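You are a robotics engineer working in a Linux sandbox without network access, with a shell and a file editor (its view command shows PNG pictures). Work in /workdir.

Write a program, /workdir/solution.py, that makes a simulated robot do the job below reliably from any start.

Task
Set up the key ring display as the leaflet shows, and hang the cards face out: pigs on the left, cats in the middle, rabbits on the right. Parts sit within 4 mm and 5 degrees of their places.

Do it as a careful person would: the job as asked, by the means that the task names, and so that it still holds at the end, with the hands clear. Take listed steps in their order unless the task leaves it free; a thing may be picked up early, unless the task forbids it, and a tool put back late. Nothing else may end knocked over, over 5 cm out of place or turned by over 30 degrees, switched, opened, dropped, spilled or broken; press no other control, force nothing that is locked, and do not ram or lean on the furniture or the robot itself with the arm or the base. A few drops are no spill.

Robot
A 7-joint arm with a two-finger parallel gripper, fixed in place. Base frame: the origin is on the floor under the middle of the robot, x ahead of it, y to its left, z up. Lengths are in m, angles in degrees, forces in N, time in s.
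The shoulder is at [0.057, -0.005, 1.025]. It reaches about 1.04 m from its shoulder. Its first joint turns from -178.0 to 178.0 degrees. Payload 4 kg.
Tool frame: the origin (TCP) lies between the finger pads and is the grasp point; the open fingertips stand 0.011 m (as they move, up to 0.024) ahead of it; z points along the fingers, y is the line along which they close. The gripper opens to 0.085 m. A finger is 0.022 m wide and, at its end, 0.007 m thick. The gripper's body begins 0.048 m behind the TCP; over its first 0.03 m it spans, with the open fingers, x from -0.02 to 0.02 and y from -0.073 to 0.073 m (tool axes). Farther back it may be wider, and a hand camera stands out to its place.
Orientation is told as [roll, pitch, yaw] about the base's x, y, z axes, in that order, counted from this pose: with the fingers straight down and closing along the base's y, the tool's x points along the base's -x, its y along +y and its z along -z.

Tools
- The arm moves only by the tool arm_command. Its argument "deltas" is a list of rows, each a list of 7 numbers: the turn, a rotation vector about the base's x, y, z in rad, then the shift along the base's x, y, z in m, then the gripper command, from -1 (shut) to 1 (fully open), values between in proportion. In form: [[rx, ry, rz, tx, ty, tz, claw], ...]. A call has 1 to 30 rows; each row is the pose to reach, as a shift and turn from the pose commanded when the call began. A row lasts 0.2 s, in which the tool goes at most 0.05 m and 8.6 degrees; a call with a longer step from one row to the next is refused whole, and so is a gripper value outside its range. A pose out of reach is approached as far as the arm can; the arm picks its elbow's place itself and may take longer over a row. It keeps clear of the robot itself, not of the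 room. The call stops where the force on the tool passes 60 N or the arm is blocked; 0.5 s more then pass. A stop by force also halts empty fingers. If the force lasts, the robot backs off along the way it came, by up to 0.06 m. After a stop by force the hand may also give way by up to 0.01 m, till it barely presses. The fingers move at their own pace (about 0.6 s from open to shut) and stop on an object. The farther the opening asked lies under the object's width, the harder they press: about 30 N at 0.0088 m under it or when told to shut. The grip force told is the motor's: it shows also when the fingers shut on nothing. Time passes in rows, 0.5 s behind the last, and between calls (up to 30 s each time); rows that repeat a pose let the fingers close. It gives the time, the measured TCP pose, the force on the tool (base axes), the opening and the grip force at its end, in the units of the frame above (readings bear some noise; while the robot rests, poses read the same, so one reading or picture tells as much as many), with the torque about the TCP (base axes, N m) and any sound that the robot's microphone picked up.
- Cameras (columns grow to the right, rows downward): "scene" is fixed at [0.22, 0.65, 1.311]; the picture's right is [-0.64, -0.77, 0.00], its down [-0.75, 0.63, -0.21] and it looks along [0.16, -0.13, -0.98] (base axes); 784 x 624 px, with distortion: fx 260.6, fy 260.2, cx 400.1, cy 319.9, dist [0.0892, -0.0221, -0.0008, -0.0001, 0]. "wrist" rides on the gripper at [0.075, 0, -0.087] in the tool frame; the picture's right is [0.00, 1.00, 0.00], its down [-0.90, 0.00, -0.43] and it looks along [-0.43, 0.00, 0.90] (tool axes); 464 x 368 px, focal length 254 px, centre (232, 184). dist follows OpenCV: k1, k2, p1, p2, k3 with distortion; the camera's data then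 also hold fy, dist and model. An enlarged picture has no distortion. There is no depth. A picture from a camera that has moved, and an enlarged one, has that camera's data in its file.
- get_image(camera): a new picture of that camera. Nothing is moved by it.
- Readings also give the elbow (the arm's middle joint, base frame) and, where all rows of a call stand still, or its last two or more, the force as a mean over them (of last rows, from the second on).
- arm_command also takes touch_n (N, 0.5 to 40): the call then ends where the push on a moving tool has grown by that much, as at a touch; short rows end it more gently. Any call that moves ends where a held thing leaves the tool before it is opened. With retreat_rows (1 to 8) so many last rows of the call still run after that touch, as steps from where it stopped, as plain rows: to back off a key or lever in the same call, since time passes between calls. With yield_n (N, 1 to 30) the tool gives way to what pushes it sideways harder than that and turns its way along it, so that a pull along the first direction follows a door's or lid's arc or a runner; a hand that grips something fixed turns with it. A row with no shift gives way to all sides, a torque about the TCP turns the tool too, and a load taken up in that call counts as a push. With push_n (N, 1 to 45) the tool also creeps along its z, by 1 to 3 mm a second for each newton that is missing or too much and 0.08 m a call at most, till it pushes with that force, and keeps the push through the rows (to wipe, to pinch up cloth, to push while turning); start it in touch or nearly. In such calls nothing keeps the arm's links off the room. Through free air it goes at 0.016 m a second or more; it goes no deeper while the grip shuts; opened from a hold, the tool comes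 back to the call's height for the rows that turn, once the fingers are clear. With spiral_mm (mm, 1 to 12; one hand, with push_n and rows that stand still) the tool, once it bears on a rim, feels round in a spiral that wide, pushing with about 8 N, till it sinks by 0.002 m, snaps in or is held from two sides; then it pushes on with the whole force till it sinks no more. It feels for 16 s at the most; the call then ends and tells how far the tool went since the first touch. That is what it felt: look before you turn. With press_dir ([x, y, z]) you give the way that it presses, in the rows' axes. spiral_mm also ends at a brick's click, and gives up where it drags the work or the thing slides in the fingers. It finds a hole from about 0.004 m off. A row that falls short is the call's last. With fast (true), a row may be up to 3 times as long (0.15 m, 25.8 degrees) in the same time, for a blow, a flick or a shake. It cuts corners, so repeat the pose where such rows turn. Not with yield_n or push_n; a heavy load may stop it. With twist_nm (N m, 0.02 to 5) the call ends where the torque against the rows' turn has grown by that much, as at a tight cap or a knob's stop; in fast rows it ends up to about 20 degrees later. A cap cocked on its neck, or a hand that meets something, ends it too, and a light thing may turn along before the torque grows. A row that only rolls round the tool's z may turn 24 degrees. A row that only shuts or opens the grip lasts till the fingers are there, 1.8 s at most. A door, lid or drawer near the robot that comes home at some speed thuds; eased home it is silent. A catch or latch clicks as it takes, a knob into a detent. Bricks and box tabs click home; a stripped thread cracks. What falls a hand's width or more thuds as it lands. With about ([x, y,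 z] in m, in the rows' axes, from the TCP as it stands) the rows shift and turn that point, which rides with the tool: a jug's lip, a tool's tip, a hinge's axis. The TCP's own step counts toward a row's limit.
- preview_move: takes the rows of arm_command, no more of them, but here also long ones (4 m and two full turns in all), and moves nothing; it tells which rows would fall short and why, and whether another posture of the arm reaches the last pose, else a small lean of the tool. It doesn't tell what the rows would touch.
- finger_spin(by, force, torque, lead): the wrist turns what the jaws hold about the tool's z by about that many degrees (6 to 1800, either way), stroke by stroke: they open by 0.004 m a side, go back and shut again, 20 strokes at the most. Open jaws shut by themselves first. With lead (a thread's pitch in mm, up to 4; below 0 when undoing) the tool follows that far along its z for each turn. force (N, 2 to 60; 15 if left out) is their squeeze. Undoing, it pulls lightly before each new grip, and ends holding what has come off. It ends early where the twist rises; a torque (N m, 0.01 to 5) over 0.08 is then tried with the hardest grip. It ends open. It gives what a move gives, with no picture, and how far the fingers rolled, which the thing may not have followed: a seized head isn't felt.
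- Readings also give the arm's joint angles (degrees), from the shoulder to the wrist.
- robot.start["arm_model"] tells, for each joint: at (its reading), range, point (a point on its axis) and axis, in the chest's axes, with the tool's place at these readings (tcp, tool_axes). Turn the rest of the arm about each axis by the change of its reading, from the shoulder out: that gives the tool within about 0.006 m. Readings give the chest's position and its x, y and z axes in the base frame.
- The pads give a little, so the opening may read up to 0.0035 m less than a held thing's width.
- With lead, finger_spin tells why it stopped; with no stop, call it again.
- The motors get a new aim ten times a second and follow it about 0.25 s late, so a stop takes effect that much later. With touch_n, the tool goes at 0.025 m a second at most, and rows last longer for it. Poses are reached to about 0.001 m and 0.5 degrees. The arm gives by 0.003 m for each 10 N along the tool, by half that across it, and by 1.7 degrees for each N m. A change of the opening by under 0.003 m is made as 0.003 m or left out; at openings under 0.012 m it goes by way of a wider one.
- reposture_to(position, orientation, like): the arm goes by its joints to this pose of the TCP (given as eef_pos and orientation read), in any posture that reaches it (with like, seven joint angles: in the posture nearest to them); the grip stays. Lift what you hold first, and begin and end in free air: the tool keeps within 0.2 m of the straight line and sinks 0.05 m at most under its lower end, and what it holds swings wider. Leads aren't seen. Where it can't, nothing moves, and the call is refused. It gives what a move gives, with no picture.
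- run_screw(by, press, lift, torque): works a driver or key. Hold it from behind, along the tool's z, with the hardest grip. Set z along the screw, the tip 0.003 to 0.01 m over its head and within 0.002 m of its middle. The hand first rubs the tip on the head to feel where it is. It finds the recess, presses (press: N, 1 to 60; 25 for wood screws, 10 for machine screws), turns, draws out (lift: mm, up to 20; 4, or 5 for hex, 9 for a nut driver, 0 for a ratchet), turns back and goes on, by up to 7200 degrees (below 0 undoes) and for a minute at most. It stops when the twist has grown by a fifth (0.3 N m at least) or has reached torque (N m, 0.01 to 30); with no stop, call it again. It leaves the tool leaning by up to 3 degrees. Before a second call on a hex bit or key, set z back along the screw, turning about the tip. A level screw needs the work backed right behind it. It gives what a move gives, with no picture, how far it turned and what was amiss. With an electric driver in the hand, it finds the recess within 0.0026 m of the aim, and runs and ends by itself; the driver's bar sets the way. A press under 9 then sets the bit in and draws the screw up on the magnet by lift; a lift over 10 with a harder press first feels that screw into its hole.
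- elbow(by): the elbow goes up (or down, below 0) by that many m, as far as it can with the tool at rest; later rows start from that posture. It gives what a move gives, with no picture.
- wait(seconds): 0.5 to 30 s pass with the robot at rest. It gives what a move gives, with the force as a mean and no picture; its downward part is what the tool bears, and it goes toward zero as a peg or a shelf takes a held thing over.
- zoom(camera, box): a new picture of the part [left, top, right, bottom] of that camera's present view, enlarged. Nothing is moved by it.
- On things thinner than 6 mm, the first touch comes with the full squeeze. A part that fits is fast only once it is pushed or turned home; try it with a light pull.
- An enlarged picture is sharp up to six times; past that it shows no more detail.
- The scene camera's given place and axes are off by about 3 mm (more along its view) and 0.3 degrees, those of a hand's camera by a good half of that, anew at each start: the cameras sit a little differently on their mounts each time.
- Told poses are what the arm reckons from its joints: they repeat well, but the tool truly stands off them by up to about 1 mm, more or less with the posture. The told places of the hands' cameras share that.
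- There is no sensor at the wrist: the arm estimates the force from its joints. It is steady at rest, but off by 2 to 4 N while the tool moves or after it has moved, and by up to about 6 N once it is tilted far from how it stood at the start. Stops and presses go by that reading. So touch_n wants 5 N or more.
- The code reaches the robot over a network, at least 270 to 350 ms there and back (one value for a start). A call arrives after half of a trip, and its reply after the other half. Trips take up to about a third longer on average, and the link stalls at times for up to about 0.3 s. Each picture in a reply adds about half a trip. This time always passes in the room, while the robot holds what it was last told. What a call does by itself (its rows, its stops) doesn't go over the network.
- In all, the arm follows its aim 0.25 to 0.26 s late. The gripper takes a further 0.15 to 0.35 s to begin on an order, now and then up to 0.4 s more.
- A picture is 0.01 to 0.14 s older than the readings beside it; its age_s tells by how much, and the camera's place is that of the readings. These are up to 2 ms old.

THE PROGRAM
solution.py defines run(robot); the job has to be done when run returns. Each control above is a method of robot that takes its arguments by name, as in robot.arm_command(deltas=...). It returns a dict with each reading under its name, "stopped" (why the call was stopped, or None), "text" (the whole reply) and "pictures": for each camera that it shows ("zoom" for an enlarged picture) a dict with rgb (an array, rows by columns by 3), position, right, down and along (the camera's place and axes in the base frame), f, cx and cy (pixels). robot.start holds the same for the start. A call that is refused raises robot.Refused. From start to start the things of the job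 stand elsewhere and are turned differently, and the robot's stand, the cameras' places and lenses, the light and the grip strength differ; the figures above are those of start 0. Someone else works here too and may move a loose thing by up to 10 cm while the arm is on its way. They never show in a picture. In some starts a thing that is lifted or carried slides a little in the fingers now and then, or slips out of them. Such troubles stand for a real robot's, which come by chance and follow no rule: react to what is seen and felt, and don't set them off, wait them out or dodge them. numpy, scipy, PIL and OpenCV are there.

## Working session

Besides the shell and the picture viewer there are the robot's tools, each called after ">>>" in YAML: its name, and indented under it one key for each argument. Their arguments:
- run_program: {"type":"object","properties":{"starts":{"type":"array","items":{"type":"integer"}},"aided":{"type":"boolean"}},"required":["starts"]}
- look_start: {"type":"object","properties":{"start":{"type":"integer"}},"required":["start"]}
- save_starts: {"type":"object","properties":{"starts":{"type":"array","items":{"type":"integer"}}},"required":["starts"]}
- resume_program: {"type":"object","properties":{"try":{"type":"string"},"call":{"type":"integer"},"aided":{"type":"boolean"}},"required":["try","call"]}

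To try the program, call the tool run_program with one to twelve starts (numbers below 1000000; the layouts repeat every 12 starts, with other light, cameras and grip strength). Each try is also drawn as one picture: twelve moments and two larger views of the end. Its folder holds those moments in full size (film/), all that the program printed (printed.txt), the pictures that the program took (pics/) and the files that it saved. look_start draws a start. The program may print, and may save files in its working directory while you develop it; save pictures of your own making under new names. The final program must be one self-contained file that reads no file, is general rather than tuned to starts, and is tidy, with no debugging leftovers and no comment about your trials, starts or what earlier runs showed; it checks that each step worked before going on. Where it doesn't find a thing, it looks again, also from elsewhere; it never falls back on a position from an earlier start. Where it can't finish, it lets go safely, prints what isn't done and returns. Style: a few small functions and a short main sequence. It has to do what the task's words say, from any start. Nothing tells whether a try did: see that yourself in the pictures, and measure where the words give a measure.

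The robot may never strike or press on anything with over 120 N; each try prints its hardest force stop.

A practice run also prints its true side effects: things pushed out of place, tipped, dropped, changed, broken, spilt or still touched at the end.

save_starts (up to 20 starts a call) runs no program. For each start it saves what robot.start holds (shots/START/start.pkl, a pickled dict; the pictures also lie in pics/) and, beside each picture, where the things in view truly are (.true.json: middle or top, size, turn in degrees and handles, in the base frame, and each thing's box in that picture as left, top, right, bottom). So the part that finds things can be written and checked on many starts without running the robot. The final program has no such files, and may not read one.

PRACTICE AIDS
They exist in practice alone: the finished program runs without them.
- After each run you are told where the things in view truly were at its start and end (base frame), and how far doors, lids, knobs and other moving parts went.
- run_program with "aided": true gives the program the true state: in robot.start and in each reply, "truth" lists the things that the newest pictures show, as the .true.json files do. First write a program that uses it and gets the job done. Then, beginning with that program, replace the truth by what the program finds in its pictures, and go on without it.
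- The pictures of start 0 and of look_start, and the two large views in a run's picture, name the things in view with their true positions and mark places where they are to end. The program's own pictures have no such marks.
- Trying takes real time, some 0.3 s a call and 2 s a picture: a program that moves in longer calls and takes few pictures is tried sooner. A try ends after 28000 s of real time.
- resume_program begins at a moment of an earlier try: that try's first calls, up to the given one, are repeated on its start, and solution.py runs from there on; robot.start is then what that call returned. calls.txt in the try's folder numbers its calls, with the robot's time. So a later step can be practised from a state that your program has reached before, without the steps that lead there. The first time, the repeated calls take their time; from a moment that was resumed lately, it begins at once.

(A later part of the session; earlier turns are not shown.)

>>> run_program:
  starts: [45,46,47,49,52,54,55,56]
  aided: true

```text
start 45: the program ran to its end; ended at 1682 s after 953 calls; force stops 0; side effects: none; picture: runs/073_start45/film.png
truly, at the start (base frame, m): display plinth middle [0.262, 0.524, 0.764], turned -161.0 degrees; grooved post middle [-0.046, 0.659, 0.764], turned -48.0 degrees; grooved post middle [0.001, 0.705, 0.764], turned -48.0 degrees; peg panel middle [0.133, 0.841, 0.797], turned -45.0 degrees; dark wooden peg middle [0.349, 0.348, 0.78], turned -45.0 degrees; pig key ring card middle [0.618, 0.462, 0.744], turned 114.0 degrees; dark wooden peg middle [0.388, 0.309, 0.78], turned -45.0 degrees; cat key ring card middle [0.583, 0.344, 0.792], turned -45.0 degrees; dark wooden peg middle [0.426, 0.27,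 0.78], turned -45.0 degrees; rabbit key ring card middle [0.476, 0.54, 0.756], turned 62.0 degrees; peg panel middle [0.094, 0.803, 0.797], turned -45.0 degrees; dark wooden peg middle [0.311, 0.31, 0.78], turned -45.0 degrees; pig key ring card middle [0.533, 0.295, 0.792], turned -45.0 degrees; dark wooden peg middle [0.349, 0.271, 0.78], turned -45.0 degrees; cat key ring card middle [0.421, 0.409, 0.792], turned -45.0 degrees; dark wooden peg middle [0.388, 0.232, 0.78], turned -45.0 degrees
truly, at the end (base frame, m): display plinth middle [0.272, 0.564, 0.764], turned -47.0 degrees; grooved post middle [0.205, 0.653, 0.866], turned -47.0 degrees; grooved post middle [0.357, 0.492, 0.866], turned 133.0 degrees; peg panel middle [0.28, 0.574, 0.905], turned -47.0 degrees; dark wooden peg middle [0.309, 0.511, 0.849], turned -137.0 degrees; pig key ring card middle [0.213, 0.596, 0.905], turned -44.0 degrees; dark wooden peg middle [0.264, 0.559, 0.934], turned 110.0 degrees; cat key ring card middle [0.259, 0.549, 0.821], turned -46.0 degrees; dark wooden peg middle [0.307, 0.514, 0.934], turned -39.0 degrees; rabbit key ring card middle [0.298, 0.508, 0.906], turned -49.0 degrees; peg panel middle [0.282, 0.572, 0.821], turned -47.0 degrees; dark wooden peg middle [0.224, 0.603, 0.85], turned 141.0 degrees; pig key ring card middle [0.218, 0.597, 0.821], turned -44.0 degrees; dark wooden peg middle [0.221, 0.605, 0.934], turned -57.0 degrees; cat key ring card middle [0.258, 0.554, 0.906], turned -47.0 degrees; dark wooden peg middle [0.266, 0.556, 0.849], turned -138.0 degrees
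The display is set up.
calls 953 real 1583 cpu 222 troubles 0

start 46: the program ran to its end; ended at 2193 s after 1153 calls; force stops 0; side effects: none; picture: runs/073_start46/film.png
truly, at the start (base frame, m): display plinth middle [0.35, 0.441, 0.764], turned 23.0 degrees; grooved post middle [0.067, 0.573, 0.764], turned -114.0 degrees; grooved post middle [0.114, 0.618, 0.764], turned -114.0 degrees; peg panel middle [0.249, 0.752, 0.797], turned -46.0 degrees; dark wooden peg middle [0.455, 0.255, 0.78], turned -46.0 degrees; pig key ring card middle [0.634, 0.304, 0.792], turned -46.0 degrees; dark wooden peg middle [0.493, 0.215, 0.78], turned -46.0 degrees; cat key ring card middle [0.689, 0.246, 0.792], turned -46.0 degrees; dark wooden peg middle [0.531, 0.175, 0.78], turned -46.0 degrees; rabbit key ring card middle [0.639, 0.45, 0.744], turned 134.0 degrees; peg panel middle [0.209, 0.714, 0.797], turned -46.0 degrees; dark wooden peg middle [0.416, 0.218, 0.78], turned -46.0 degrees; pig key ring card middle [0.594, 0.193, 0.756], turned -136.0 degrees; dark wooden peg middle [0.454, 0.178, 0.78], turned -46.0 degrees; cat key ring card middle [0.471, 0.344, 0.756], turned 164.0 degrees; dark wooden peg middle [0.492, 0.138, 0.78], turned -46.0 degrees
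truly, at the end (base frame, m): display plinth middle [0.372, 0.459, 0.764], turned -46.0 degrees; grooved post middle [0.304, 0.547, 0.866], turned -46.0 degrees; grooved post middle [0.458, 0.389, 0.866], turned 134.0 degrees; peg panel middle [0.38, 0.469, 0.905], turned -46.0 degrees; dark wooden peg middle [0.409, 0.41, 0.934], turned -55.0 degrees; pig key ring card middle [0.316, 0.492, 0.821], turned -49.0 degrees; dark wooden peg middle [0.408, 0.408, 0.849], turned -46.0 degrees; cat key ring card middle [0.359, 0.446, 0.821], turned -46.0 degrees; dark wooden peg middle [0.365, 0.454, 0.934], turned 130.0 degrees; rabbit key ring card middle [0.403, 0.403, 0.821], turned -46.0 degrees; peg panel middle [0.381, 0.468, 0.821], turned -46.0 degrees; dark wooden peg middle [0.322, 0.498, 0.85], turned -135.0 degrees; pig key ring card middle [0.315, 0.491, 0.905], turned -46.0 degrees; dark wooden peg middle [0.322, 0.498, 0.934], turned 44.0 degrees; cat key ring card middle [0.357, 0.447, 0.905], turned -44.0 degrees; dark wooden peg middle [0.365, 0.453, 0.849], turned -52.0 degrees
Trouble: a finial is not to be seen
The display is set up.
calls 1153 real 1865 cpu 221 troubles 1

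start 47: the program ran to its end; ended at 2139 s after 1203 calls; force stops 0; side effects: none; picture: runs/073_start47/film.png
truly, at the start (base frame, m): display plinth middle [0.28, 0.413, 0.764], turned 83.0 degrees; grooved post middle [-0.04, 0.547, 0.764], turned -25.0 degrees; grooved post middle [0.004, 0.594, 0.764], turned -25.0 degrees; peg panel middle [0.131, 0.736, 0.797], turned -43.0 degrees; dark wooden peg middle [0.366, 0.252, 0.78], turned -43.0 degrees; pig key ring card middle [0.542, 0.312, 0.792], turned -43.0 degrees; dark wooden peg middle [0.407, 0.214, 0.78], turned -43.0 degrees; cat key ring card middle [0.632, 0.312, 0.756], turned 37.0 degrees; dark wooden peg middle [0.447, 0.177, 0.78], turned -43.0 degrees; rabbit key ring card middle [0.547, 0.409, 0.755], turned -157.0 degrees; peg panel middle [0.093, 0.696, 0.797], turned -43.0 degrees; dark wooden peg middle [0.33, 0.212, 0.78], turned -43.0 degrees; pig key ring card middle [0.649, 0.197, 0.754], turned 146.0 degrees; dark wooden peg middle [0.37, 0.175, 0.78], turned -43.0 degrees; cat key ring card middle [0.436, 0.315, 0.792], turned -43.0 degrees; dark wooden peg middle [0.41, 0.137, 0.78], turned -43.0 degrees
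truly, at the end (base frame, m): display plinth middle [0.321, 0.503, 0.764], turned -43.0 degrees; grooved post middle [0.248, 0.587, 0.866], turned -43.0 degrees; grooved post middle [0.41, 0.437, 0.866], turned 137.0 degrees; peg panel middle [0.329, 0.512, 0.905], turned -43.0 degrees; dark wooden peg middle [0.359, 0.454, 0.85], turned -55.0 degrees; pig key ring card middle [0.264, 0.532, 0.821], turned -45.0 degrees; dark wooden peg middle [0.316, 0.496, 0.85], turned -133.0 degrees; cat key ring card middle [0.307, 0.489, 0.905], turned -44.0 degrees; dark wooden peg middle [0.36, 0.455, 0.934], turned 127.0 degrees; rabbit key ring card middle [0.353, 0.448, 0.905], turned -43.0 degrees; peg panel middle [0.329, 0.512, 0.821], turned -43.0 degrees; dark wooden peg middle [0.269, 0.538, 0.934], turned -51.0 degrees; pig key ring card middle [0.262, 0.532, 0.905], turned -47.0 degrees; dark wooden peg middle [0.314, 0.496, 0.934], turned -34.0 degrees; cat key ring card middle [0.31, 0.49, 0.821], turned -45.0 degrees; dark wooden peg middle [0.27, 0.539, 0.85], turned -42.0 degrees
Trouble: the pink card could not be taken
The display is set up.
calls 1201 real 1812 cpu 203 troubles 1

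start 49: the program ran to its end; ended at 1347 s after 670 calls; force stops 0; side effects: none; picture: runs/073_start49/film.png
truly, at the start (base frame, m): display plinth middle [0.483, 0.574, 0.764], turned -134.0 degrees; grooved post middle [0.074, 0.601, 0.764], turned 37.0 degrees; grooved post middle [0.121, 0.646, 0.764], turned 37.0 degrees; peg panel middle [0.257, 0.779, 0.797], turned -47.0 degrees; dark wooden peg middle [0.461, 0.281, 0.78], turned -47.0 degrees; pig key ring card middle [0.622, 0.402, 0.764], turned -47.0 degrees; dark wooden peg middle [0.499, 0.241, 0.78], turned -47.0 degrees; cat key ring card middle [0.695, 0.272, 0.792], turned -47.0 degrees; dark wooden peg middle [0.537, 0.201, 0.78], turned -47.0 degrees; rabbit key ring card middle [0.585, 0.388, 0.792], turned -47.0 degrees; peg panel middle [0.217, 0.742, 0.797], turned -47.0 degrees; dark wooden peg middle [0.422, 0.244, 0.78], turned -47.0 degrees; pig key ring card middle [0.624, 0.192, 0.756], turned 48.0 degrees; dark wooden peg middle [0.46, 0.204, 0.78], turned -47.0 degrees; cat key ring card middle [0.554, 0.408, 0.779], turned 52.0 degrees; dark wooden peg middle [0.498, 0.164, 0.78], turned -47.0 degrees
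truly, at the end (base frame, m): display plinth middle [0.363, 0.475, 0.764], turned -47.0 degrees; grooved post middle [0.302, 0.564, 0.867], turned -47.0 degrees; grooved post middle [0.448, 0.403, 0.866], turned 133.0 degrees; peg panel middle [0.215, 0.546, 0.836], turned 178.0 degrees; dark wooden peg middle [0.461, 0.281, 0.78], turned -47.0 degrees; pig key ring card middle [0.623, 0.403, 0.763], turned -47.0 degrees; dark wooden peg middle [0.499, 0.241, 0.78], turned -47.0 degrees; cat key ring card middle [0.695, 0.272, 0.792], turned -47.0 degrees; dark wooden peg middle [0.537, 0.201, 0.78], turned -47.0 degrees; rabbit key ring card middle [0.586, 0.388, 0.792], turned -47.0 degrees; peg panel middle [0.374, 0.483, 0.821], turned -47.0 degrees; dark wooden peg middle [0.422, 0.244, 0.78], turned -47.0 degrees; pig key ring card middle [0.624, 0.192, 0.756], turned 48.0 degrees; dark wooden peg middle [0.46, 0.204, 0.78], turned -47.0 degrees; cat key ring card middle [0.554, 0.409, 0.778], turned 53.0 degrees; dark wooden peg middle [0.498, 0.164, 0.78], turned -47.0 degrees
Trouble: the panel did not go in
Trouble: the panel has been moved
Trouble: a thing slipped out of the fingers
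Trouble: a panel is not to be seen
halt troubles
calls 670 real 1232 cpu 195 troubles 4

start 52: the program ran to its end; ended at 2999 s after 1376 calls; force stops 0; side effects: none; picture: runs/073_start52/film.png
truly, at the start (base frame, m): display plinth middle [0.263, 0.42, 0.764], turned -156.0 degrees; grooved post middle [0.004, 0.569, 0.764], turned -117.0 degrees; grooved post middle [0.05, 0.615, 0.764], turned -117.0 degrees; peg panel middle [0.18, 0.753, 0.797], turned -44.0 degrees; dark wooden peg middle [0.403, 0.264, 0.78], turned -44.0 degrees; pig key ring card middle [0.58, 0.319, 0.792], turned -44.0 degrees; dark wooden peg middle [0.443, 0.225, 0.78], turned -44.0 degrees; cat key ring card middle [0.681, 0.322, 0.755], turned -45.0 degrees; dark wooden peg middle [0.481, 0.186, 0.78], turned -45.0 degrees; rabbit key ring card middle [0.564, 0.376, 0.761], turned -35.0 degrees; peg panel middle [0.142, 0.714, 0.797], turned -44.0 degrees; dark wooden peg middle [0.366, 0.225, 0.78], turned -44.0 degrees; pig key ring card middle [0.664, 0.205, 0.756], turned 136.0 degrees; dark wooden peg middle [0.405, 0.186, 0.78], turned -44.0 degrees; cat key ring card middle [0.474, 0.325, 0.792], turned -44.0 degrees; dark wooden peg middle [0.444, 0.148, 0.78], turned -44.0 degrees
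truly, at the end (base frame, m): display plinth middle [0.335, 0.491, 0.764], turned -46.0 degrees; grooved post middle [0.421, 0.421, 0.866], turned 134.0 degrees; grooved post middle [0.267, 0.579, 0.866], turned -45.0 degrees; peg panel middle [0.345, 0.5, 0.905], turned -46.0 degrees; dark wooden peg middle [0.286, 0.528, 0.849], turned -46.0 degrees; pig key ring card middle [0.28, 0.521, 0.821], turned -44.0 degrees; dark wooden peg middle [0.33, 0.484, 0.849], turned -136.0 degrees; cat key ring card middle [0.207, 0.401, 0.756], turned -135.0 degrees; dark wooden peg middle [0.33, 0.485, 0.934], turned -33.0 degrees; rabbit key ring card middle [0.322, 0.324, 0.756], turned 45.0 degrees; peg panel middle [0.345, 0.5, 0.821], turned -46.0 degrees; dark wooden peg middle [0.373, 0.44, 0.85], turned -52.0 degrees; pig key ring card middle [0.103, 0.503, 0.756], turned -135.0 degrees; dark wooden peg middle [0.332, 0.437, 0.783], turned 75.0 degrees; cat key ring card middle [0.324, 0.479, 0.821], turned -46.0 degrees; dark wooden peg middle [0.287, 0.53, 0.934], turned -40.0 degrees
Trouble: a thing slipped out of the fingers
Trouble: the blue card has gone astray
Trouble: a thing slipped out of the fingers
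Trouble: a peg is not in its hole
Trouble: the peg can't be reached
Trouble: the peg has gone astray
Trouble: the peg can't be reached
halt troubles
calls 1370 real 2379 cpu 384 troubles 7

start 54: the program ran to its end; ended at 2905 s after 1438 calls; force stops 0; side effects: none; picture: runs/073_start54/film.png
truly, at the start (base frame, m): display plinth middle [0.303, 0.579, 0.764], turned -142.0 degrees; grooved post middle [-0.006, 0.63, 0.764], turned 41.0 degrees; grooved post middle [0.042, 0.674, 0.764], turned 41.0 degrees; peg panel middle [0.181, 0.803, 0.797], turned -48.0 degrees; dark wooden peg middle [0.373, 0.301, 0.78], turned -48.0 degrees; pig key ring card middle [0.61, 0.384, 0.756], turned 54.0 degrees; dark wooden peg middle [0.41, 0.26, 0.78], turned -48.0 degrees; cat key ring card middle [0.647, 0.373, 0.748], turned -137.0 degrees; dark wooden peg middle [0.447, 0.219, 0.78], turned -48.0 degrees; rabbit key ring card middle [0.521, 0.473, 0.756], turned 53.0 degrees; peg panel middle [0.14, 0.767, 0.797], turned -48.0 degrees; dark wooden peg middle [0.333, 0.265, 0.78], turned -48.0 degrees; pig key ring card middle [0.555, 0.238, 0.792], turned -48.0 degrees; dark wooden peg middle [0.37, 0.224, 0.78], turned -48.0 degrees; cat key ring card middle [0.448, 0.357, 0.792], turned -48.0 degrees; dark wooden peg middle [0.406, 0.183, 0.78], turned -48.0 degrees
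truly, at the end (base frame, m): display plinth middle [0.277, 0.542, 0.764], turned -50.0 degrees; grooved post middle [0.214, 0.636, 0.866], turned -50.0 degrees; grooved post middle [0.358, 0.466, 0.866], turned 130.0 degrees; peg panel middle [0.285, 0.553, 0.905], turned -50.0 degrees; dark wooden peg middle [0.268, 0.538, 0.933], turned -140.0 degrees; pig key ring card middle [0.223, 0.582, 0.905], turned -42.0 degrees; dark wooden peg middle [0.229, 0.587, 0.934], turned -139.0 degrees; cat key ring card middle [0.26, 0.531, 0.905], turned -50.0 degrees; dark wooden peg middle [0.308, 0.492, 0.934], turned -54.0 degrees; rabbit key ring card middle [0.3, 0.485, 0.905], turned -50.0 degrees; peg panel middle [0.287, 0.55, 0.821], turned -50.0 degrees; dark wooden peg middle [0.27, 0.534, 0.849], turned -142.0 degrees; pig key ring card middle [0.225, 0.579, 0.821], turned -49.0 degrees; dark wooden peg middle [0.231, 0.584, 0.85], turned -139.0 degrees; cat key ring card middle [0.263, 0.528, 0.82], turned -48.0 degrees; dark wooden peg middle [0.311, 0.489, 0.85], turned -58.0 degrees
Trouble: a thing slipped out of the fingers
Trouble: a thing slipped out of the fingers
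The display is set up.
calls 1438 real 2295 cpu 284 troubles 2

start 55: the program ran to its end; ended at 3258 s after 1719 calls; force stops 0; side effects: none; picture: runs/073_start55/film.png
truly, at the start (base frame, m): display plinth middle [0.218, 0.622, 0.764], turned 50.0 degrees; grooved post middle [-0.046, 0.648, 0.764], turned 49.0 degrees; grooved post middle [0.0, 0.694, 0.764], turned 49.0 degrees; peg panel middle [0.132, 0.832, 0.797], turned -45.0 degrees; dark wooden peg middle [0.35, 0.34, 0.78], turned -45.0 degrees; pig key ring card middle [0.565, 0.523, 0.744], turned 129.0 degrees; dark wooden peg middle [0.389, 0.301, 0.78], turned -45.0 degrees; cat key ring card middle [0.66, 0.358, 0.756], turned 21.0 degrees; dark wooden peg middle [0.428, 0.262, 0.78], turned -45.0 degrees; rabbit key ring card middle [0.471, 0.45, 0.792], turned -45.0 degrees; peg panel middle [0.093, 0.793, 0.797], turned -45.0 degrees; dark wooden peg middle [0.312, 0.302, 0.78], turned -45.0 degrees; pig key ring card middle [0.478, 0.261, 0.76], turned -66.0 degrees; dark wooden peg middle [0.351, 0.263, 0.78], turned -45.0 degrees; cat key ring card middle [0.338, 0.417, 0.756], turned 93.0 degrees; dark wooden peg middle [0.39, 0.224, 0.78], turned -45.0 degrees
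truly, at the end (base frame, m): display plinth middle [0.277, 0.558, 0.764], turned -44.0 degrees; grooved post middle [0.206, 0.643, 0.866], turned -44.0 degrees; grooved post middle [0.364, 0.49, 0.866], turned 136.0 degrees; peg panel middle [0.285, 0.568, 0.905], turned -44.0 degrees; dark wooden peg middle [0.226, 0.595, 0.85], turned -54.0 degrees; pig key ring card middle [0.225, 0.592, 0.82], turned -40.0 degrees; dark wooden peg middle [0.316, 0.508, 0.85], turned -134.0 degrees; cat key ring card middle [0.266, 0.546, 0.82], turned -47.0 degrees; dark wooden peg middle [0.315, 0.509, 0.934], turned 128.0 degrees; rabbit key ring card middle [0.31, 0.504, 0.821], turned -58.0 degrees; peg panel middle [0.286, 0.566, 0.821], turned -44.0 degrees; dark wooden peg middle [0.27, 0.551, 0.849], turned 142.0 degrees; pig key ring card middle [0.222, 0.591, 0.905], turned -40.0 degrees; dark wooden peg middle [0.225, 0.595, 0.934], turned -46.0 degrees; cat key ring card middle [0.265, 0.547, 0.905], turned -48.0 degrees; dark wooden peg middle [0.27, 0.552, 0.934], turned 46.0 degrees
Trouble: a finial is not to be seen
Trouble: a thing slipped out of the fingers
Trouble: a thing slipped out of the fingers
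Trouble: a pink card is not to be seen
Trouble: the blue card did not go in
Trouble: a thing slipped out of the fingers
The display is set up.
calls 1716 real 2730 cpu 380 troubles 6

start 56: the program ran to its end; ended at 2690 s after 1373 calls; force stops 0; side effects: none; picture: runs/073_start56/film.png
truly, at the start (base frame, m): display plinth middle [0.226, 0.388, 0.764], turned -135.0 degrees; grooved post middle [-0.028, 0.565, 0.764], turned -127.0 degrees; grooved post middle [0.019, 0.61, 0.764], turned -127.0 degrees; peg panel middle [0.153, 0.744, 0.797], turned -46.0 degrees; dark wooden peg middle [0.361, 0.247, 0.78], turned -46.0 degrees; pig key ring card middle [0.657, 0.308, 0.746], turned 124.0 degrees; dark wooden peg middle [0.399, 0.207, 0.78], turned -46.0 degrees; cat key ring card middle [0.686, 0.247, 0.755], turned 20.0 degrees; dark wooden peg middle [0.437, 0.167, 0.78], turned -46.0 degrees; rabbit key ring card middle [0.508, 0.374, 0.761], turned -75.0 degrees; peg panel middle [0.114, 0.706, 0.797], turned -46.0 degrees; dark wooden peg middle [0.322, 0.21, 0.78], turned -46.0 degrees; pig key ring card middle [0.595, 0.132, 0.753], turned 135.0 degrees; dark wooden peg middle [0.36, 0.17, 0.78], turned -46.0 degrees; cat key ring card middle [0.417, 0.307, 0.761], turned 154.0 degrees; dark wooden peg middle [0.398, 0.13, 0.78], turned -46.0 degrees
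truly, at the end (base frame, m): display plinth middle [0.331, 0.504, 0.764], turned -47.0 degrees; grooved post middle [0.266, 0.593, 0.866], turned -47.0 degrees; grooved post middle [0.415, 0.432, 0.866], turned 133.0 degrees; peg panel middle [0.34, 0.513, 0.905], turned -47.0 degrees; dark wooden peg middle [0.366, 0.454, 0.849], turned -57.0 degrees; pig key ring card middle [0.28, 0.541, 0.821], turned -48.0 degrees; dark wooden peg middle [0.325, 0.499, 0.85], turned -55.0 degrees; cat key ring card middle [0.319, 0.493, 0.821], turned -46.0 degrees; dark wooden peg middle [0.367, 0.453, 0.934], turned 43.0 degrees; rabbit key ring card middle [0.361, 0.446, 0.905], turned -49.0 degrees; peg panel middle [0.34, 0.513, 0.821], turned -47.0 degrees; dark wooden peg middle [0.325, 0.498, 0.934], turned 43.0 degrees; pig key ring card middle [0.276, 0.538, 0.905], turned -49.0 degrees; dark wooden peg middle [0.282, 0.544, 0.934], turned -39.0 degrees; cat key ring card middle [0.318, 0.491, 0.905], turned -47.0 degrees; dark wooden peg middle [0.283, 0.544, 0.85], turned -42.0 degrees
The display is set up.
calls 1372 real 2162 cpu 227 troubles 0
```

```bash
cd /workdir; grep -v "fit#" runs/073_start49/log.txt | awk '$1>=150' | cut -c1-175 | head -110
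```

```text
156 294s arm_command 8 F [-2.6 -0.2 -5.2] w30.1 
157 296s arm_command 6 F [-3.1 -0.8 -4] w30.1 STOP in row 6: the force on the tool chan 
158 298s arm_command 4 F [-3 -1.7 -3.9] w30.1 STOP in row 4: the force on the tool chan 
158 298s release left 0.9
159 300s insert 0.0 -> True 
159 300s inspect post[-225 -78 111] x[1 0 0] z[0 0 1] 
162 305s pick post[-223 -77 111] x[1 0 0] z[0 0 1] grip30@[0 0 87] z[0 0 -1] x[-1 0 0] 
172 315s grasp -> True w30.1 g34
174 319s put step2 post[111 10 116] x[-1 0 0] z[0 0 1] 
188 341s arm_command 6 F [0.4 -0.5 -0.6] w30.1 STOP in row 6: the force on the tool chan 
189 343s arm_command 3 F [-0.6 -1.9 4.9] w30.1 
189 343s release left -0.0
190 346s insert 0.0 -> True 
192 348s carry_out step3 panel
192 349s pick panel[-295 73 49] x[1 0 0] z[0 0 1] grip15@[-17 0 22] z[-0.3 0 -0.9] x[-0.9 0 0.3] 
200 359s grasp -> True w14.7 g35
202 362s put step3 panel[0 11 72] x[1 0 0] z[0 0 1] 
223 403s release left 0.6
224 405s insert 0.0 -> True 
226 407s carry_out step4 panel
226 407s pick panel[-295 129 49] x[1 0 0] z[0 0 1] grip15@[26 0 23] z[-0.6 0 -0.8] x[-0.8 0 0.6] 
236 416s grasp -> True w14.7 g38
238 419s put step4 panel[1 11 156] x[1 0 0] z[0 0 1] 
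254 439s arm_command 11 F [-0.9 0.9 -3.8] w14.7 STOP in row 9: the force on the tool chan 
256 443s insert 0.0 -> False 
270 460s arm_command 11 F [-1.5 1 -2.1] w14.7 STOP in row 5: the force on the tool chan 
271 462s arm_command 9 F [-0.8 1.5 -4.9] w14.7 STOP in row 6: the force on the tool chan 
272 464s arm_command 7 F [-1.2 1.8 -2.2] w14.7 STOP in row 4: the force on the tool chan 
273 466s arm_command 6 F [-0.4 0.4 -3.9] w15.2 STOP in row 5: the force on the tool chan 
274 468s arm_command 5 F [0 0.7 -4] w15.2 STOP in row 5: the force on the tool chan 
275 469s insert 1.3 -> False 
291 491s arm_command 11 F [-0.8 2.7 -2.6] w14.7 STOP in row 4: the force on the tool chan 
292 492s insert -1.3 -> False 
305 509s arm_command 11 F [-3.3 0.3 -1.9] w14.7 STOP in row 8: the force on the tool chan 
306 511s arm_command 7 F [-1.4 1.1 -0.8] w14.7 STOP in row 4: the force on the tool chan 
307 512s insert 0.3 -> False 
320 528s arm_command 11 F [-1.1 0.4 -1.7] w14.7 STOP in row 8: the force on the tool chan 
321 530s arm_command 7 F [-1.9 0.3 -3.1] w14.7 STOP in row 4: the force on the tool chan 
322 531s insert 2.6 -> False 
335 549s arm_command 11 F [-1.1 1.4 -0.2] w14.7 STOP in row 7: the force on the tool chan 
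336 552s arm_command 7 F [-1.8 0.9 -0.2] w14.7 STOP in row 4: the force on the tool chan 
337 553s insert -2.6 -> False 
338 557s TROUBLE Trouble('the panel did not go in') ['carry_out', 'fetch', 'bring', 'put']
338 557s park panel[0 11 310] x[1 0 0] z[0 0 1]
338 557s put slot panel[-240 74 110] x[0 0 1] z[1 0 0] 
351 589s arm_command 2 F [-0.6 0.4 -0.8] w14.7 STOP in row 2: the force on the tool chan 
351 589s insert 0.0 -> False 
362 609s arm_command 2 F [1.5 1.7 -1.8] w14.7 STOP in row 2: the force on the tool chan 
362 609s insert 1.3 -> False 
372 628s arm_command 2 F [-0.2 1.3 0.8] w14.7 STOP in row 2: the force on the tool chan 
372 628s insert -1.3 -> False 
383 647s arm_command 6 F [-1.1 0.6 1.2] w14.7 STOP in row 5: the force on the tool chan 
384 650s release left 1.8
385 655s insert 0.3 -> True 
387 657s look_over
413 700s recall 
413 702s inspect panel[-241 74 109] x[0 0 1] z[1 0 0] 
424 726s examine panel[-235 65 97] x[-0.2 -0.4 0.9] z[1 -0.2 0.1] -> panel[-267 143 28] x[0 -1 0.2] z[-1 0 0] ERR [0 -23.4 5.1]
424 745s missing [] undone [4, 5, 6, 7, 8, 9, 10, 11, 12, 13, 14, 15, 16, 17, 18, 19]
424 745s carry_out step4 panel
424 745s read panel[-267 142 29] x[0 -1 0.2] z[-1 0 0]
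426 755s pick panel[-268 143 27] x[0 -1 0.2] z[-1 0 0] grip84@[30 3 0] z[-0.7 -0.7 0] x[-0.7 0.7 0] 
429 759s read panel[-267 166 22] x[0 -1 0.2] z[-1 0 0]
431 762s pick panel[-267 166 24] x[0 -1 0.2] z[-1 0 0] grip84@[0 5 0] z[-0.9 -0.5 0] x[-0.5 0.9 0] 
438 768s scoop 
442 778s grasp -> True w84.5 g36
444 781s put slot panel[-240 18 109] x[0 0 1] z[1 0 0] 
456 808s arm_command 8 F [-2.1 -0.4 1.1] w84.5 STOP in row 8: the force on the tool chan 
457 811s arm_command 4 F [0 0.4 1.3] w84.5 STOP in row 4: the force on the tool chan 
457 811s insert 0.0 -> False 
468 833s arm_command 6 F [-1.6 -1.5 0.6] w84.5 STOP in row 6: the force on the tool chan 
469 836s arm_command 4 F [-1.7 -1.4 0.7] w84.5 STOP in row 4: the force on the tool chan 
469 836s release left 1.3
470 840s insert 1.3 -> True 
471 841s read panel[-238 20 110] x[0 0 1] z[1 0 0]
485 863s examine panel[-239 19 110] x[0 0 1] z[1 0 0] -> GONE ERR [-0.1 1.3 0.6]
485 863s TROUBLE Trouble('the panel has been moved') ['carry_out', 'fetch', 'bring', 'read', 'sight']
485 863s look_over
511 891s recall 
511 905s inspect panel[-238 18 110] x[0 0 1] z[1 0 0] 
515 915s missing [] undone [4, 5, 6, 7, 8, 9, 10, 11, 12, 13, 14, 15, 16, 17, 18, 19]
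515 915s carry_out step4 panel
515 916s pick panel[-238 19 109] x[0 0 1] z[1 0 0] grip15@[79 0 19] z[-0.9 0 -0.5] x[0.5 0 -0.9] 
524 930s grasp -> True w15.2 g32
526 934s put rest panel[-125 -130 42] x[1 0 0] z[0 0 1] 
533 957s arm_command 7 F [-1.4 -0.6 -1.6] w15.2 STOP in row 7: the force on the tool chan 
534 960s arm_command 4 F [-0.6 0 -1.3] w15.2 STOP in row 4: the force on the tool chan 
534 960s release left 1.1
535 962s insert 0.0 -> True 
535 962s inspect panel[-125 -130 42] x[1 0 0] z[0 0 1] 
545 984s examine panel[-137 -152 10] x[1 0 0] z[0 -0.1 1] -> panel[-123 -131 44] x[-1 0 0] z[0 0 -1] ERR [0.1 0.3 1.4]
545 984s read panel[-123 -131 44] x[-1 0 0] z[0 0 -1]
547 987s pick panel[-122 -130 44] x[-1 0 0] z[0 0 -1] grip15@[-78 0 -20] z[1 0 0.3] x[0.3 0 -1] 
560 1005s examine panel[-127 -130 37] x[-1 0 0] z[0 0 -1] -> panel[-122 -130 43] x[-1 0 0] z[0 0 -1] ERR [1.1 1.1 0.5]
560 1005s read panel[-122 -130 43] x[-1 0 0] z[0 0 -1]
562 1009s pick panel[-123 -130 44] x[-1 0 0] z[0 0 -1] grip15@[-79 0 -19] z[0.9 0 0.5] x[-0.5 0 0.9] 
572 1024s grasp -> True w15.2 g38
574 1028s put slot panel[-239 19 108] x[0 0 -1] z[-1 0 0] 
577 1039s reposture_to 0 F [-2.1 0.5 -0.5] w4.8 STOP thing left the tool; the commanded 
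577 1039s TROUBLE Slipped('a thing slipped out of the fingers') ['carry_out', 'fetch', 'bring', 'put', 'travel', 'reach', '<genexpr>', 'reposture', 'note']
577 1039s look_over
605 1097s recall 
611 1134s examine panel[283 -98 31] x[1 0 0] z[0 -1 0] -> GONE ERR [281.4 -108.6 -41.6]
611 1139s rummage 
629 1165s examine panel[289 59 25] x[-1 0 0] z[0 1 0] -> GONE ERR [287.8 48.4 -47.7]
637 1179s examine panel[194 -152 29] x[1 0 0] z[0 0 -1] -> GONE ERR [193 -162.6 -43.3]
641 1188s examine panel[292 -81 19] x[-1 0 0] z[0 1 0] -> GONE ERR [290.5 -91.5 -53.9]
658 1212s examine panel[48 171 77] x[0.1 0 -1] z[1 0 0.1] -> GONE ERR [47.1 160.5 4.3]
670 1231s examine panel[-210 156 61] x[1 0 0] z[0 0 -1] -> GONE ERR [-57.3 219.5 -26.5]
670 1232s missing ['panel'] undone [4, 5, 6, 7, 8, 9, 10, 11, 12, 13, 14, 15, 16, 17, 18, 19]
```

View /workdir/runs/073_start49/film.png

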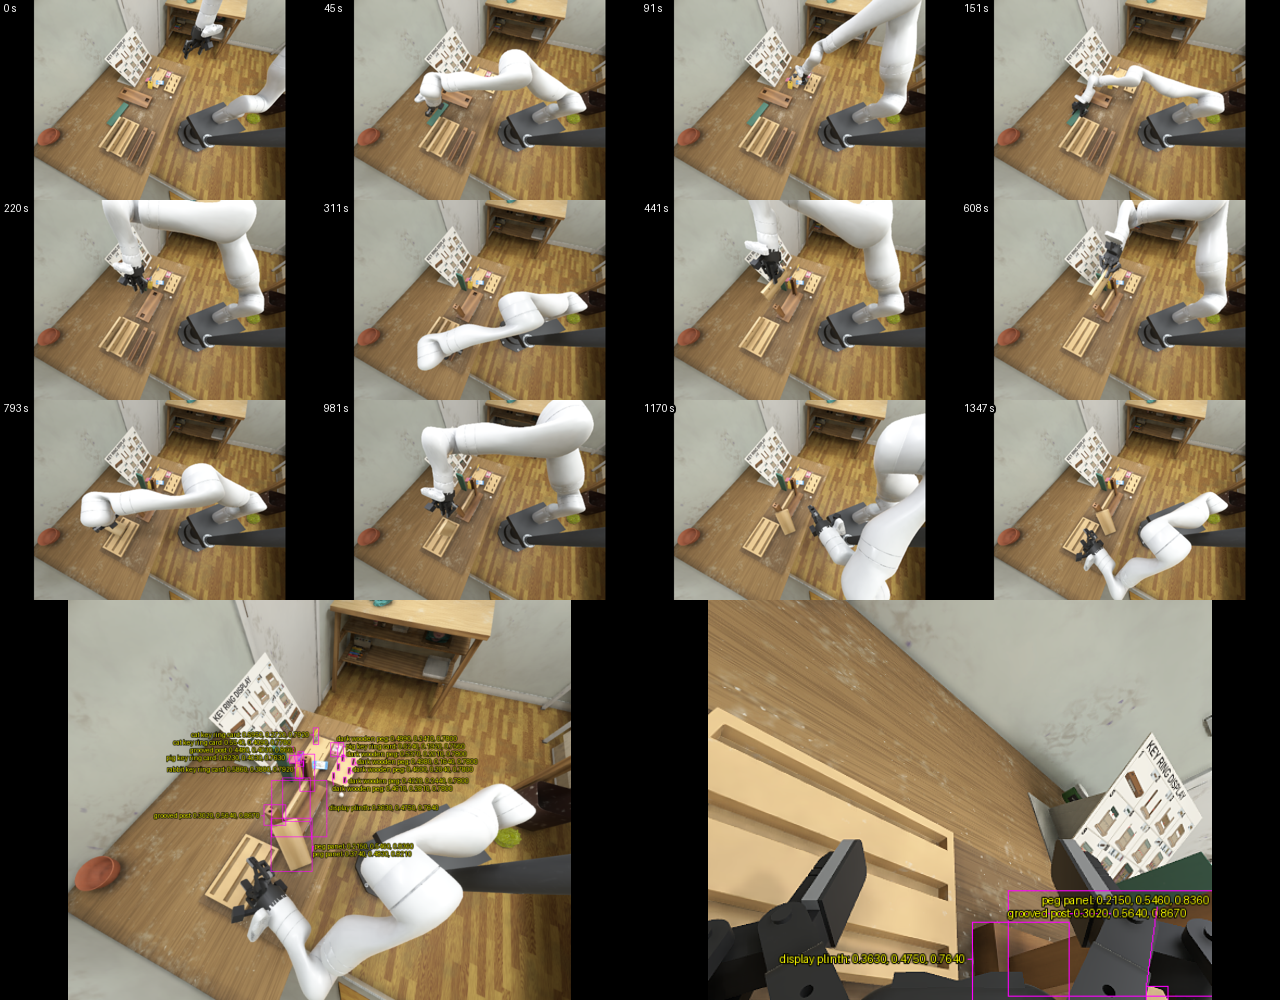

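```bash
cd /workdir && awk '$1>=174 && $1<=310' runs/073_start49/log.txt | cut -c1-150; awk '($1>=250 && $1<=258) || ($1>=268 && $1<=276)' runs/073_start49/moves.txt | cut -c1-170
```

```text
174 318s fit#88 post [0.73 0.5] [0 0 -0.1] [-0.5 -0.1 0.8] ERR [0.5 0.2 -1.2]
174 318s fit#89 post [0.73 0.5] [0 0 -0.1] [-0.5 -0.1 0.8] ERR [0.5 0.2 -1.2]
174 319s fit#90 post [0.73 0.5] [0 -0.1 -0.1] [-1.3 -0.1 0.9] ERR [0.6 0.2 -1.3]
174 319s fit#91 post [0.73 0.24] [-0.4 -2.3 -0.5] [-5.1 0.4 2.2] ERR [0.6 0.2 -1.3]
174 319s put step2 post[111 10 116] x[-1 0 0] z[0 0 1] 
177 326s fit#92 post [0.77 0] [0 -0.1 0] [0.2 0 -0.1] ERR [-0.7 0.7 -1.1]
177 326s fit#93 post [0.77 0] [0 -0.1 0] [0.2 0 -0.1] ERR [-0.7 0.7 -1.1]
177 327s fit#94 post [0.77 0] [0 1 0] [1.1 0 -1.2] ERR [-0.7 0.7 -1.1]
177 327s fit#95 post [0.77 0] [0.3 -0.5 0.8] [-2.6 -0.3 -9.2] ERR [-0.7 0.6 -1.2]
178 328s fit#96 plinth [0.92 1] [0.1 -0.1 0.1] [-0.2 2 0.8] ERR [-0.3 1.5 -0.4]
182 331s fit#97 plinth [0.9 1] [0.4 0.1 0] [0.3 0.3 0.5] ERR [-0.3 1.6 0.1]
184 333s fit#98 post [0.77 0] [0 0 0] [0 0 -0.1] ERR [-0.5 1.3 -0.1]
184 333s fit#99 post [0.77 0] [0 0 0] [0 0 -0.1] ERR [-0.5 1.3 -0.1]
184 333s fit#100 post [0.76 0] [0 1 0] [-2.2 0 -0.2] ERR [-0.4 1.3 0]
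184 333s fit#101 post [0.77 0] [-0.5 3.4 -1.2] [2.9 0.6 -9.3] ERR [-0.4 1.3 0]
188 341s arm_command 6 F [0.4 -0.5 -0.6] w30.1 STOP in row 6: the force on the tool chan 
189 343s arm_command 3 F [-0.6 -1.9 4.9] w30.1 
189 343s release left -0.0
190 346s insert 0.0 -> True 
191 347s fit#102 plinth [0.9 0.93] [0.3 0 0.1] [0.1 0.1 0] ERR [-0.3 1.7 0]
192 348s fit#103 post [0.75 0.25] [0.2 0 -0.3] [-0.1 0 -0.1] ERR [-0.8 1.6 -0.3]
192 348s fit#104 post [0.75 0.25] [0.2 0 0] [-0.1 0.1 0.1] ERR [-0.8 1.6 -0.2]
192 348s fit#105 post [0.75 0.25] [0.1 2.1 -1] [2.4 0.5 1.7] ERR [-1.2 1.8 -0.2]
192 348s fit#106 post [0.76 0.25] [2.6 -0.1 -2.4] [-1.4 3.2 -0.1] ERR [-1 1.8 -0.2]
192 348s carry_out step3 panel
192 349s pick panel[-295 73 49] x[1 0 0] z[0 0 1] grip15@[-17 0 22] z[-0.3 0 -0.9] x[-0.9 0 0.3] 
195 354s fit#107 panel [0.88 0.81] [0 0 -0.1] [0.5 -0.3 -0.6] ERR [1.1 -0.1 0.2]
197 355s fit#108 panel [0.85 0.7] [-0.1 0 0] [0 0.1 0] ERR [1 0 0.2]
200 359s grasp -> True w14.7 g35
202 361s fit#109 panel [0.73 0.44] [0 0 -0.1] [0.3 0.1 0.2] ERR [0.5 1.2 -0.2]
202 362s fit#110 panel [0.73 0.44] [0 0 -0.1] [0.3 0.1 0.2] ERR [0.5 1.2 -0.2]
202 362s fit#111 panel [0.73 0.44] [0 1.2 -0.1] [0.8 0.1 3.2] ERR [-0.1 1.2 -1.6]
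202 362s fit#112 panel [0.71 0.34] [3.9 -0.8 -1.4] [-6.1 -1.9 -24.6] ERR [-6 -0.3 22.5]
202 362s put step3 panel[0 11 72] x[1 0 0] z[0 0 1] 
205 367s fit#113 panel [0.88 0.59] [0 0 0] [0.1 -0.1 0.1] ERR [0.1 0.2 0.2]
206 367s fit#114 plinth [0.95 1] [-0.3 0.2 0] [0.6 -2.4 -0.1] ERR [2.1 0.1 -0.3]
210 373s fit#115 post [0.81 0.5] [-0.5 -0.2 -0.3] [-0.3 -0.3 -0.7] ERR [1.5 -0.1 -1.1]
216 378s fit#116 panel [0.88 0.59] [0 0.1 0] [-0.1 -0.1 -0.1] ERR [0.4 0 -0.6]
219 383s fit#117 panel [0.89 0.59] [0 0 0] [0 0 0] ERR [0.7 0.8 0.2]
223 403s release left 0.6
224 405s insert 0.0 -> True 
225 406s fit#118 plinth [0.92 0.97] [0 -0.1 0.1] [-0.4 0.5 -0.1] ERR [1.3 0.6 -0.5]
226 407s fit#119 panel [0.96 0.48] [0 0 0] [0 0 0.6] ERR [0.3 0.3 0.1]
226 407s carry_out step4 panel
226 407s pick panel[-295 129 49] x[1 0 0] z[0 0 1] grip15@[26 0 23] z[-0.6 0 -0.8] x[-0.8 0 0.6] 
231 411s fit#120 panel [0.85 0.79] [-0.1 -0.1 0.1] [0.4 -0.6 -0.5] ERR [0.6 0.6 0]
233 413s fit#121 panel [0.85 0.69] [0 0 0] [0 0.1 -0.2] ERR [0.6 0.7 -0.2]
236 416s grasp -> True w14.7 g38
238 418s fit#122 panel [0.91 0.66] [0 0.1 0] [-0.1 0 0.3] ERR [1.1 0.9 -0.3]
238 419s put step4 panel[1 11 156] x[1 0 0] z[0 0 1] 
241 423s fit#123 panel [0.94 0.78] [0 0 0] [0.1 0 -0.4] ERR [0.7 0 -0.5]
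242 424s fit#124 plinth [0.88 1] [-0.1 0.1 0] [-0.1 -0.6 0] ERR [1.6 0.1 -0.5]
246 429s fit#125 post [0.75 0.5] [-0.1 -0.1 -0.6] [-0.3 0.1 -0.1] ERR [0.8 -0.2 -0.7]
246 429s fit#126 post [0.76 0.5] [-0.1 -0.1 -0.6] [-0.3 0.1 -0.1] ERR [0.8 -0.2 -0.7]
246 429s fit#127 post [0.77 0.5] [0.6 0.3 -1.7] [1.3 -0.2 -0.2] ERR [1.6 -0.1 -1.1]
246 429s fit#128 post [0.77 0.5] [-1 0.9 -0.4] [-0.1 -3.2 0] ERR [1.5 0 -1.4]
252 435s fit#129 panel [0.79 0.7] [0 -0.2 0.1] [-0.4 0.1 1.4] ERR [-0.9 0.7 2.8]
252 435s fit#130 panel [0.8 0.7] [0 -0.2 0.1] [-0.4 0.1 1.4] ERR [-0.9 0.7 2.7]
254 439s arm_command 11 F [-0.9 0.9 -3.8] w14.7 STOP in row 9: the force on the tool chan 
256 442s fit#131 panel [0.57 0.78] [0 -0.2 0.2] [-0.2 0.1 0.8] ERR [-5 -0.1 4.1]
256 442s fit#132 panel [0.55 0.78] [0 -0.1 0.2] [-0.2 0.1 0.8] ERR [-5 -0.2 4.1]
256 443s fit#133 panel [0.83 0.69] [0 -5.5 0.2] [0 0.1 1.1] ERR [-7.3 -0.2 0.8]
256 443s fit#134 panel [0.86 0.77] [1.1 -13 -1.1] [12 -0.5 6.8] ERR [-19.2 -0.6 -2.2]
256 443s insert 0.0 -> False 
258 447s fit#135 plinth [0.9 0.9] [-0.1 -0.1 0.2] [0.3 0 -0.2] ERR [1.8 0.6 -0.8]
262 451s fit#136 post [0.75 0.25] [0 -0.1 -0.6] [0.1 0 -0.1] ERR [1 -0.1 -0.9]
262 452s fit#137 post [0.75 0.25] [0 -0.1 -0.6] [0.1 0 -0.1] ERR [1 -0.1 -0.9]
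262 452s fit#138 post [0.76 0.25] [-0.6 -0.1 -1.2] [0.2 1.9 -0.2] ERR [1.6 0.1 -1.3]
262 452s fit#139 post [0.76 0.25] [2 -1.4 -0.8] [2.1 -3.9 -0.4] ERR [1.8 0.1 -1.1]
268 457s fit#140 panel [0.78 0.71] [0 0 0.1] [-0.3 0 0.6] ERR [-19.7 -0.7 0.7]
268 457s fit#141 panel [0.78 0.71] [0 0 0.1] [-0.3 0 0.6] ERR [-19.7 -0.7 0.6]
270 460s arm_command 11 F [-1.5 1 -2.1] w14.7 STOP in row 5: the force on the tool chan 
271 462s arm_command 9 F [-0.8 1.5 -4.9] w14.7 STOP in row 6: the force on the tool chan 
272 464s arm_command 7 F [-1.2 1.8 -2.2] w14.7 STOP in row 4: the force on the tool chan 
273 466s arm_command 6 F [-0.4 0.4 -3.9] w15.2 STOP in row 5: the force on the tool chan 
274 468s arm_command 5 F [0 0.7 -4] w15.2 STOP in row 5: the force on the tool chan 
275 469s fit#142 panel [0.58 0.57] [0 0.1 0] [0.5 -0.1 -0.3] ERR [-25.9 -0.8 4.6]
275 469s fit#143 panel [0.62 0.64] [-0.1 -0.3 0.2] [-1 0.1 0.6] ERR [-25 -0.6 3.2]
275 469s fit#144 panel [0.65 0.68] [-0.1 -2.2 0.2] [3.7 0.2 3.4] ERR [-29.4 -0.5 2.5]
275 469s fit#145 panel [0.69 0.81] [3.5 -8.3 -0.9] [27.8 -2.7 25] ERR [-52.2 -3.2 -7.9]
275 469s insert 1.3 -> False 
277 472s fit#146 plinth [0.75 1] [0 -0.1 0] [-0.1 -0.2 -0.1] ERR [1.7 0.3 -0.9]
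277 472s fit#147 plinth [0.75 1] [0 0 0] [-0.1 -0.2 -0.1] ERR [1.7 0.3 -0.8]
281 477s fit#148 post [0.85 0.49] [-0.1 0 -0.6] [0 0.1 0.3] ERR [1 -0.4 -0.6]
288 485s fit#149 panel [0.51 0.57] [0 -0.2 0.2] [0 0.2 0.1] ERR [-24.9 0.1 3.4]
288 485s fit#150 panel [0.59 0.64] [0 -0.6 0.1] [-2 0.1 1.1] ERR [-23.7 0.1 1.5]
288 485s fit#151 panel [0.65 0.64] [0 -3.1 0] [-6.6 0 0.4] ERR [-24.1 0 0.4]
288 485s fit#152 panel [0.88 0.86] [5 -16.9 3] [-12.8 -3.3 -11.8] ERR [-2.5 -2.6 1]
291 491s arm_command 11 F [-0.8 2.7 -2.6] w14.7 STOP in row 4: the force on the tool chan 
292 492s fit#153 panel [0.79 0.86] [-0.1 0.1 0.1] [-0.9 -0.1 1.4] ERR [-3.8 -3.7 1]
292 492s fit#154 panel [0.79 0.86] [-0.1 0.2 0.1] [-1 -0.1 1.5] ERR [-3.9 -3.7 1]
292 492s insert -1.3 -> False 
294 495s fit#155 plinth [0.93 0] [0 0 0] [0.3 0.1 0.3] ERR [1.7 0.6 -0.5]
298 500s fit#156 post [0.78 0] [0 -0.1 -0.1] [-0.1 -0.1 0.1] ERR [1.2 -0.4 -0.4]
298 500s fit#157 post [0.78 0] [0 -0.1 -0.1] [-0.1 -0.1 0.1] ERR [1.1 -0.4 -0.5]
303 504s fit#158 panel [0.71 0.86] [0 0.1 0] [-0.3 0 0.4] ERR [-4 -2.9 0.2]
303 504s fit#159 panel [0.79 0.86] [0.1 0.1 0.2] [-0.2 -0.2 0.3] ERR [-4 -3 0.3]
305 509s arm_command 11 F [-3.3 0.3 -1.9] w14.7 STOP in row 8: the force on the tool chan 
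306 511s arm_command 7 F [-1.4 1.1 -0.8] w14.7 STOP in row 4: the force on the tool chan 
307 512s fit#160 panel [0.79 0.79] [0 -0.2 0.2] [0.1 0.1 -0.2] ERR [-5.1 -3.5 2.6]
307 512s fit#161 panel [0.79 0.79] [0 -0.2 0.2] [0.1 0.1 -0.2] ERR [-5.1 -3.5 2.6]
307 512s insert 0.3 -> False 
309 516s fit#162 plinth [0.93 0] [0 0 0.1] [0.5 0 0.1] ERR [2 0.9 -0.4]
250 arm 3 dt2.6 [ 39.9  17.9 -50.6] [ 403.   451.1 1102.1] [ -0.3  40.3 -47.4] q [ 31  37  -2  57 -39  93 100] F [-1.2 -1.1 -3.5] w14.7 
251 arm 2 dt1.2 [ -0.9   0.6 -33.1] [ 401.8  450.7 1068.3] [ -0.3  40.3 -47.5] q [ 32  38   0  62 -39  89 104] F [-0.9  2.5 -1.4] w14.7 
253 arm 1 dt1.7 [ 0.4  0.5 -3.3] [ 401.9  452.3 1066. ] [ -0.2  40.1 -46.9] q [ 32  38   0  62 -39  89 104] F [-1.   1.1 -2.5] w14.7 
254 arm 11 dt2.6 [  0.3  -0.7 -18.8] [ 402.   451.2 1055.1] [  0.2  40.2 -47.1] q [ 32  38  -1  64 -39  87 106] F [-0.9  0.9 -3.8] w14.7 stopped in row 9: the force on th
255 arm 5 dt1.9 [ 0.2  0.4 -7.9] [ 402.   451.6 1049.8] [  0.2  40.1 -46.6] q [ 32  38  -1  64 -39  87 106] F [ 0.7  1.3 -0.1] w14.7 
257 arm 11 dt4.0 [ 15.  -16.5  48.2] [ 417.7  435.2 1096.2] [  1.   50.9 -46.2] q [ 24  40  -4  60 -46  95 108] F [-1.6  1.3 -4.7] w14.7 
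269 arm 1 dt1.7 [ 0.1 -0.4 -3.4] [ 418.5  434.6 1062.1] [  0.9  50.8 -46.3] q [ 24  42  -5  64 -46  91 112] F [-0.9 -0.3 -3.4] w14.7 
270 arm 11 dt1.9 [  0.1  -0.3 -18.6] [ 418.9  434.9 1059.1] [  1.   50.5 -45.9] q [ 24  42  -5  64 -45  91 112] F [-1.5  1.  -2.1] w14.7 stopped in row 5: the force on th
271 arm 9 dt2.1 [ -0.3  -0.6 -15.6] [ 419.   434.  1054.3] [  1.2  51.4 -45.7] q [ 23  42  -5  65 -45  90 113] F [-0.8  1.5 -4.9] w14.7 stopped in row 6: the force on the
272 arm 7 dt1.6 [ -0.4   0.3 -10.8] [ 418.1  434.3 1053. ] [  0.5  51.  -46.2] q [ 24  42  -5  64 -45  90 112] F [-1.2  1.8 -2.2] w14.7 stopped in row 4: the force on the
273 arm 6 dt1.8 [ 0.5  0.  -9.5] [ 419.   434.5 1051.8] [  1.3  50.9 -46.2] q [ 24  42  -5  65 -45  89 113] F [-0.4  0.4 -3.9] w15.2 stopped in row 5: the force on the to
274 arm 5 dt1.9 [-0.4 -0.2 -8.3] [ 418.1  434.1 1050. ] [  0.9  50.7 -45.9] q [ 24  42  -6  65 -45  90 113] F [ 0.   0.7 -4. ] w15.2 stopped in row 5: the force on the to
276 arm 10 dt3.6 [-0.8  1.7 48.5] [ 417.7  435.2 1098.9] [  1.4  51.2 -45.6] q [ 23  40  -6  59 -45  94 107] F [ 0.8  0.4 -3.1] w15.2 
```

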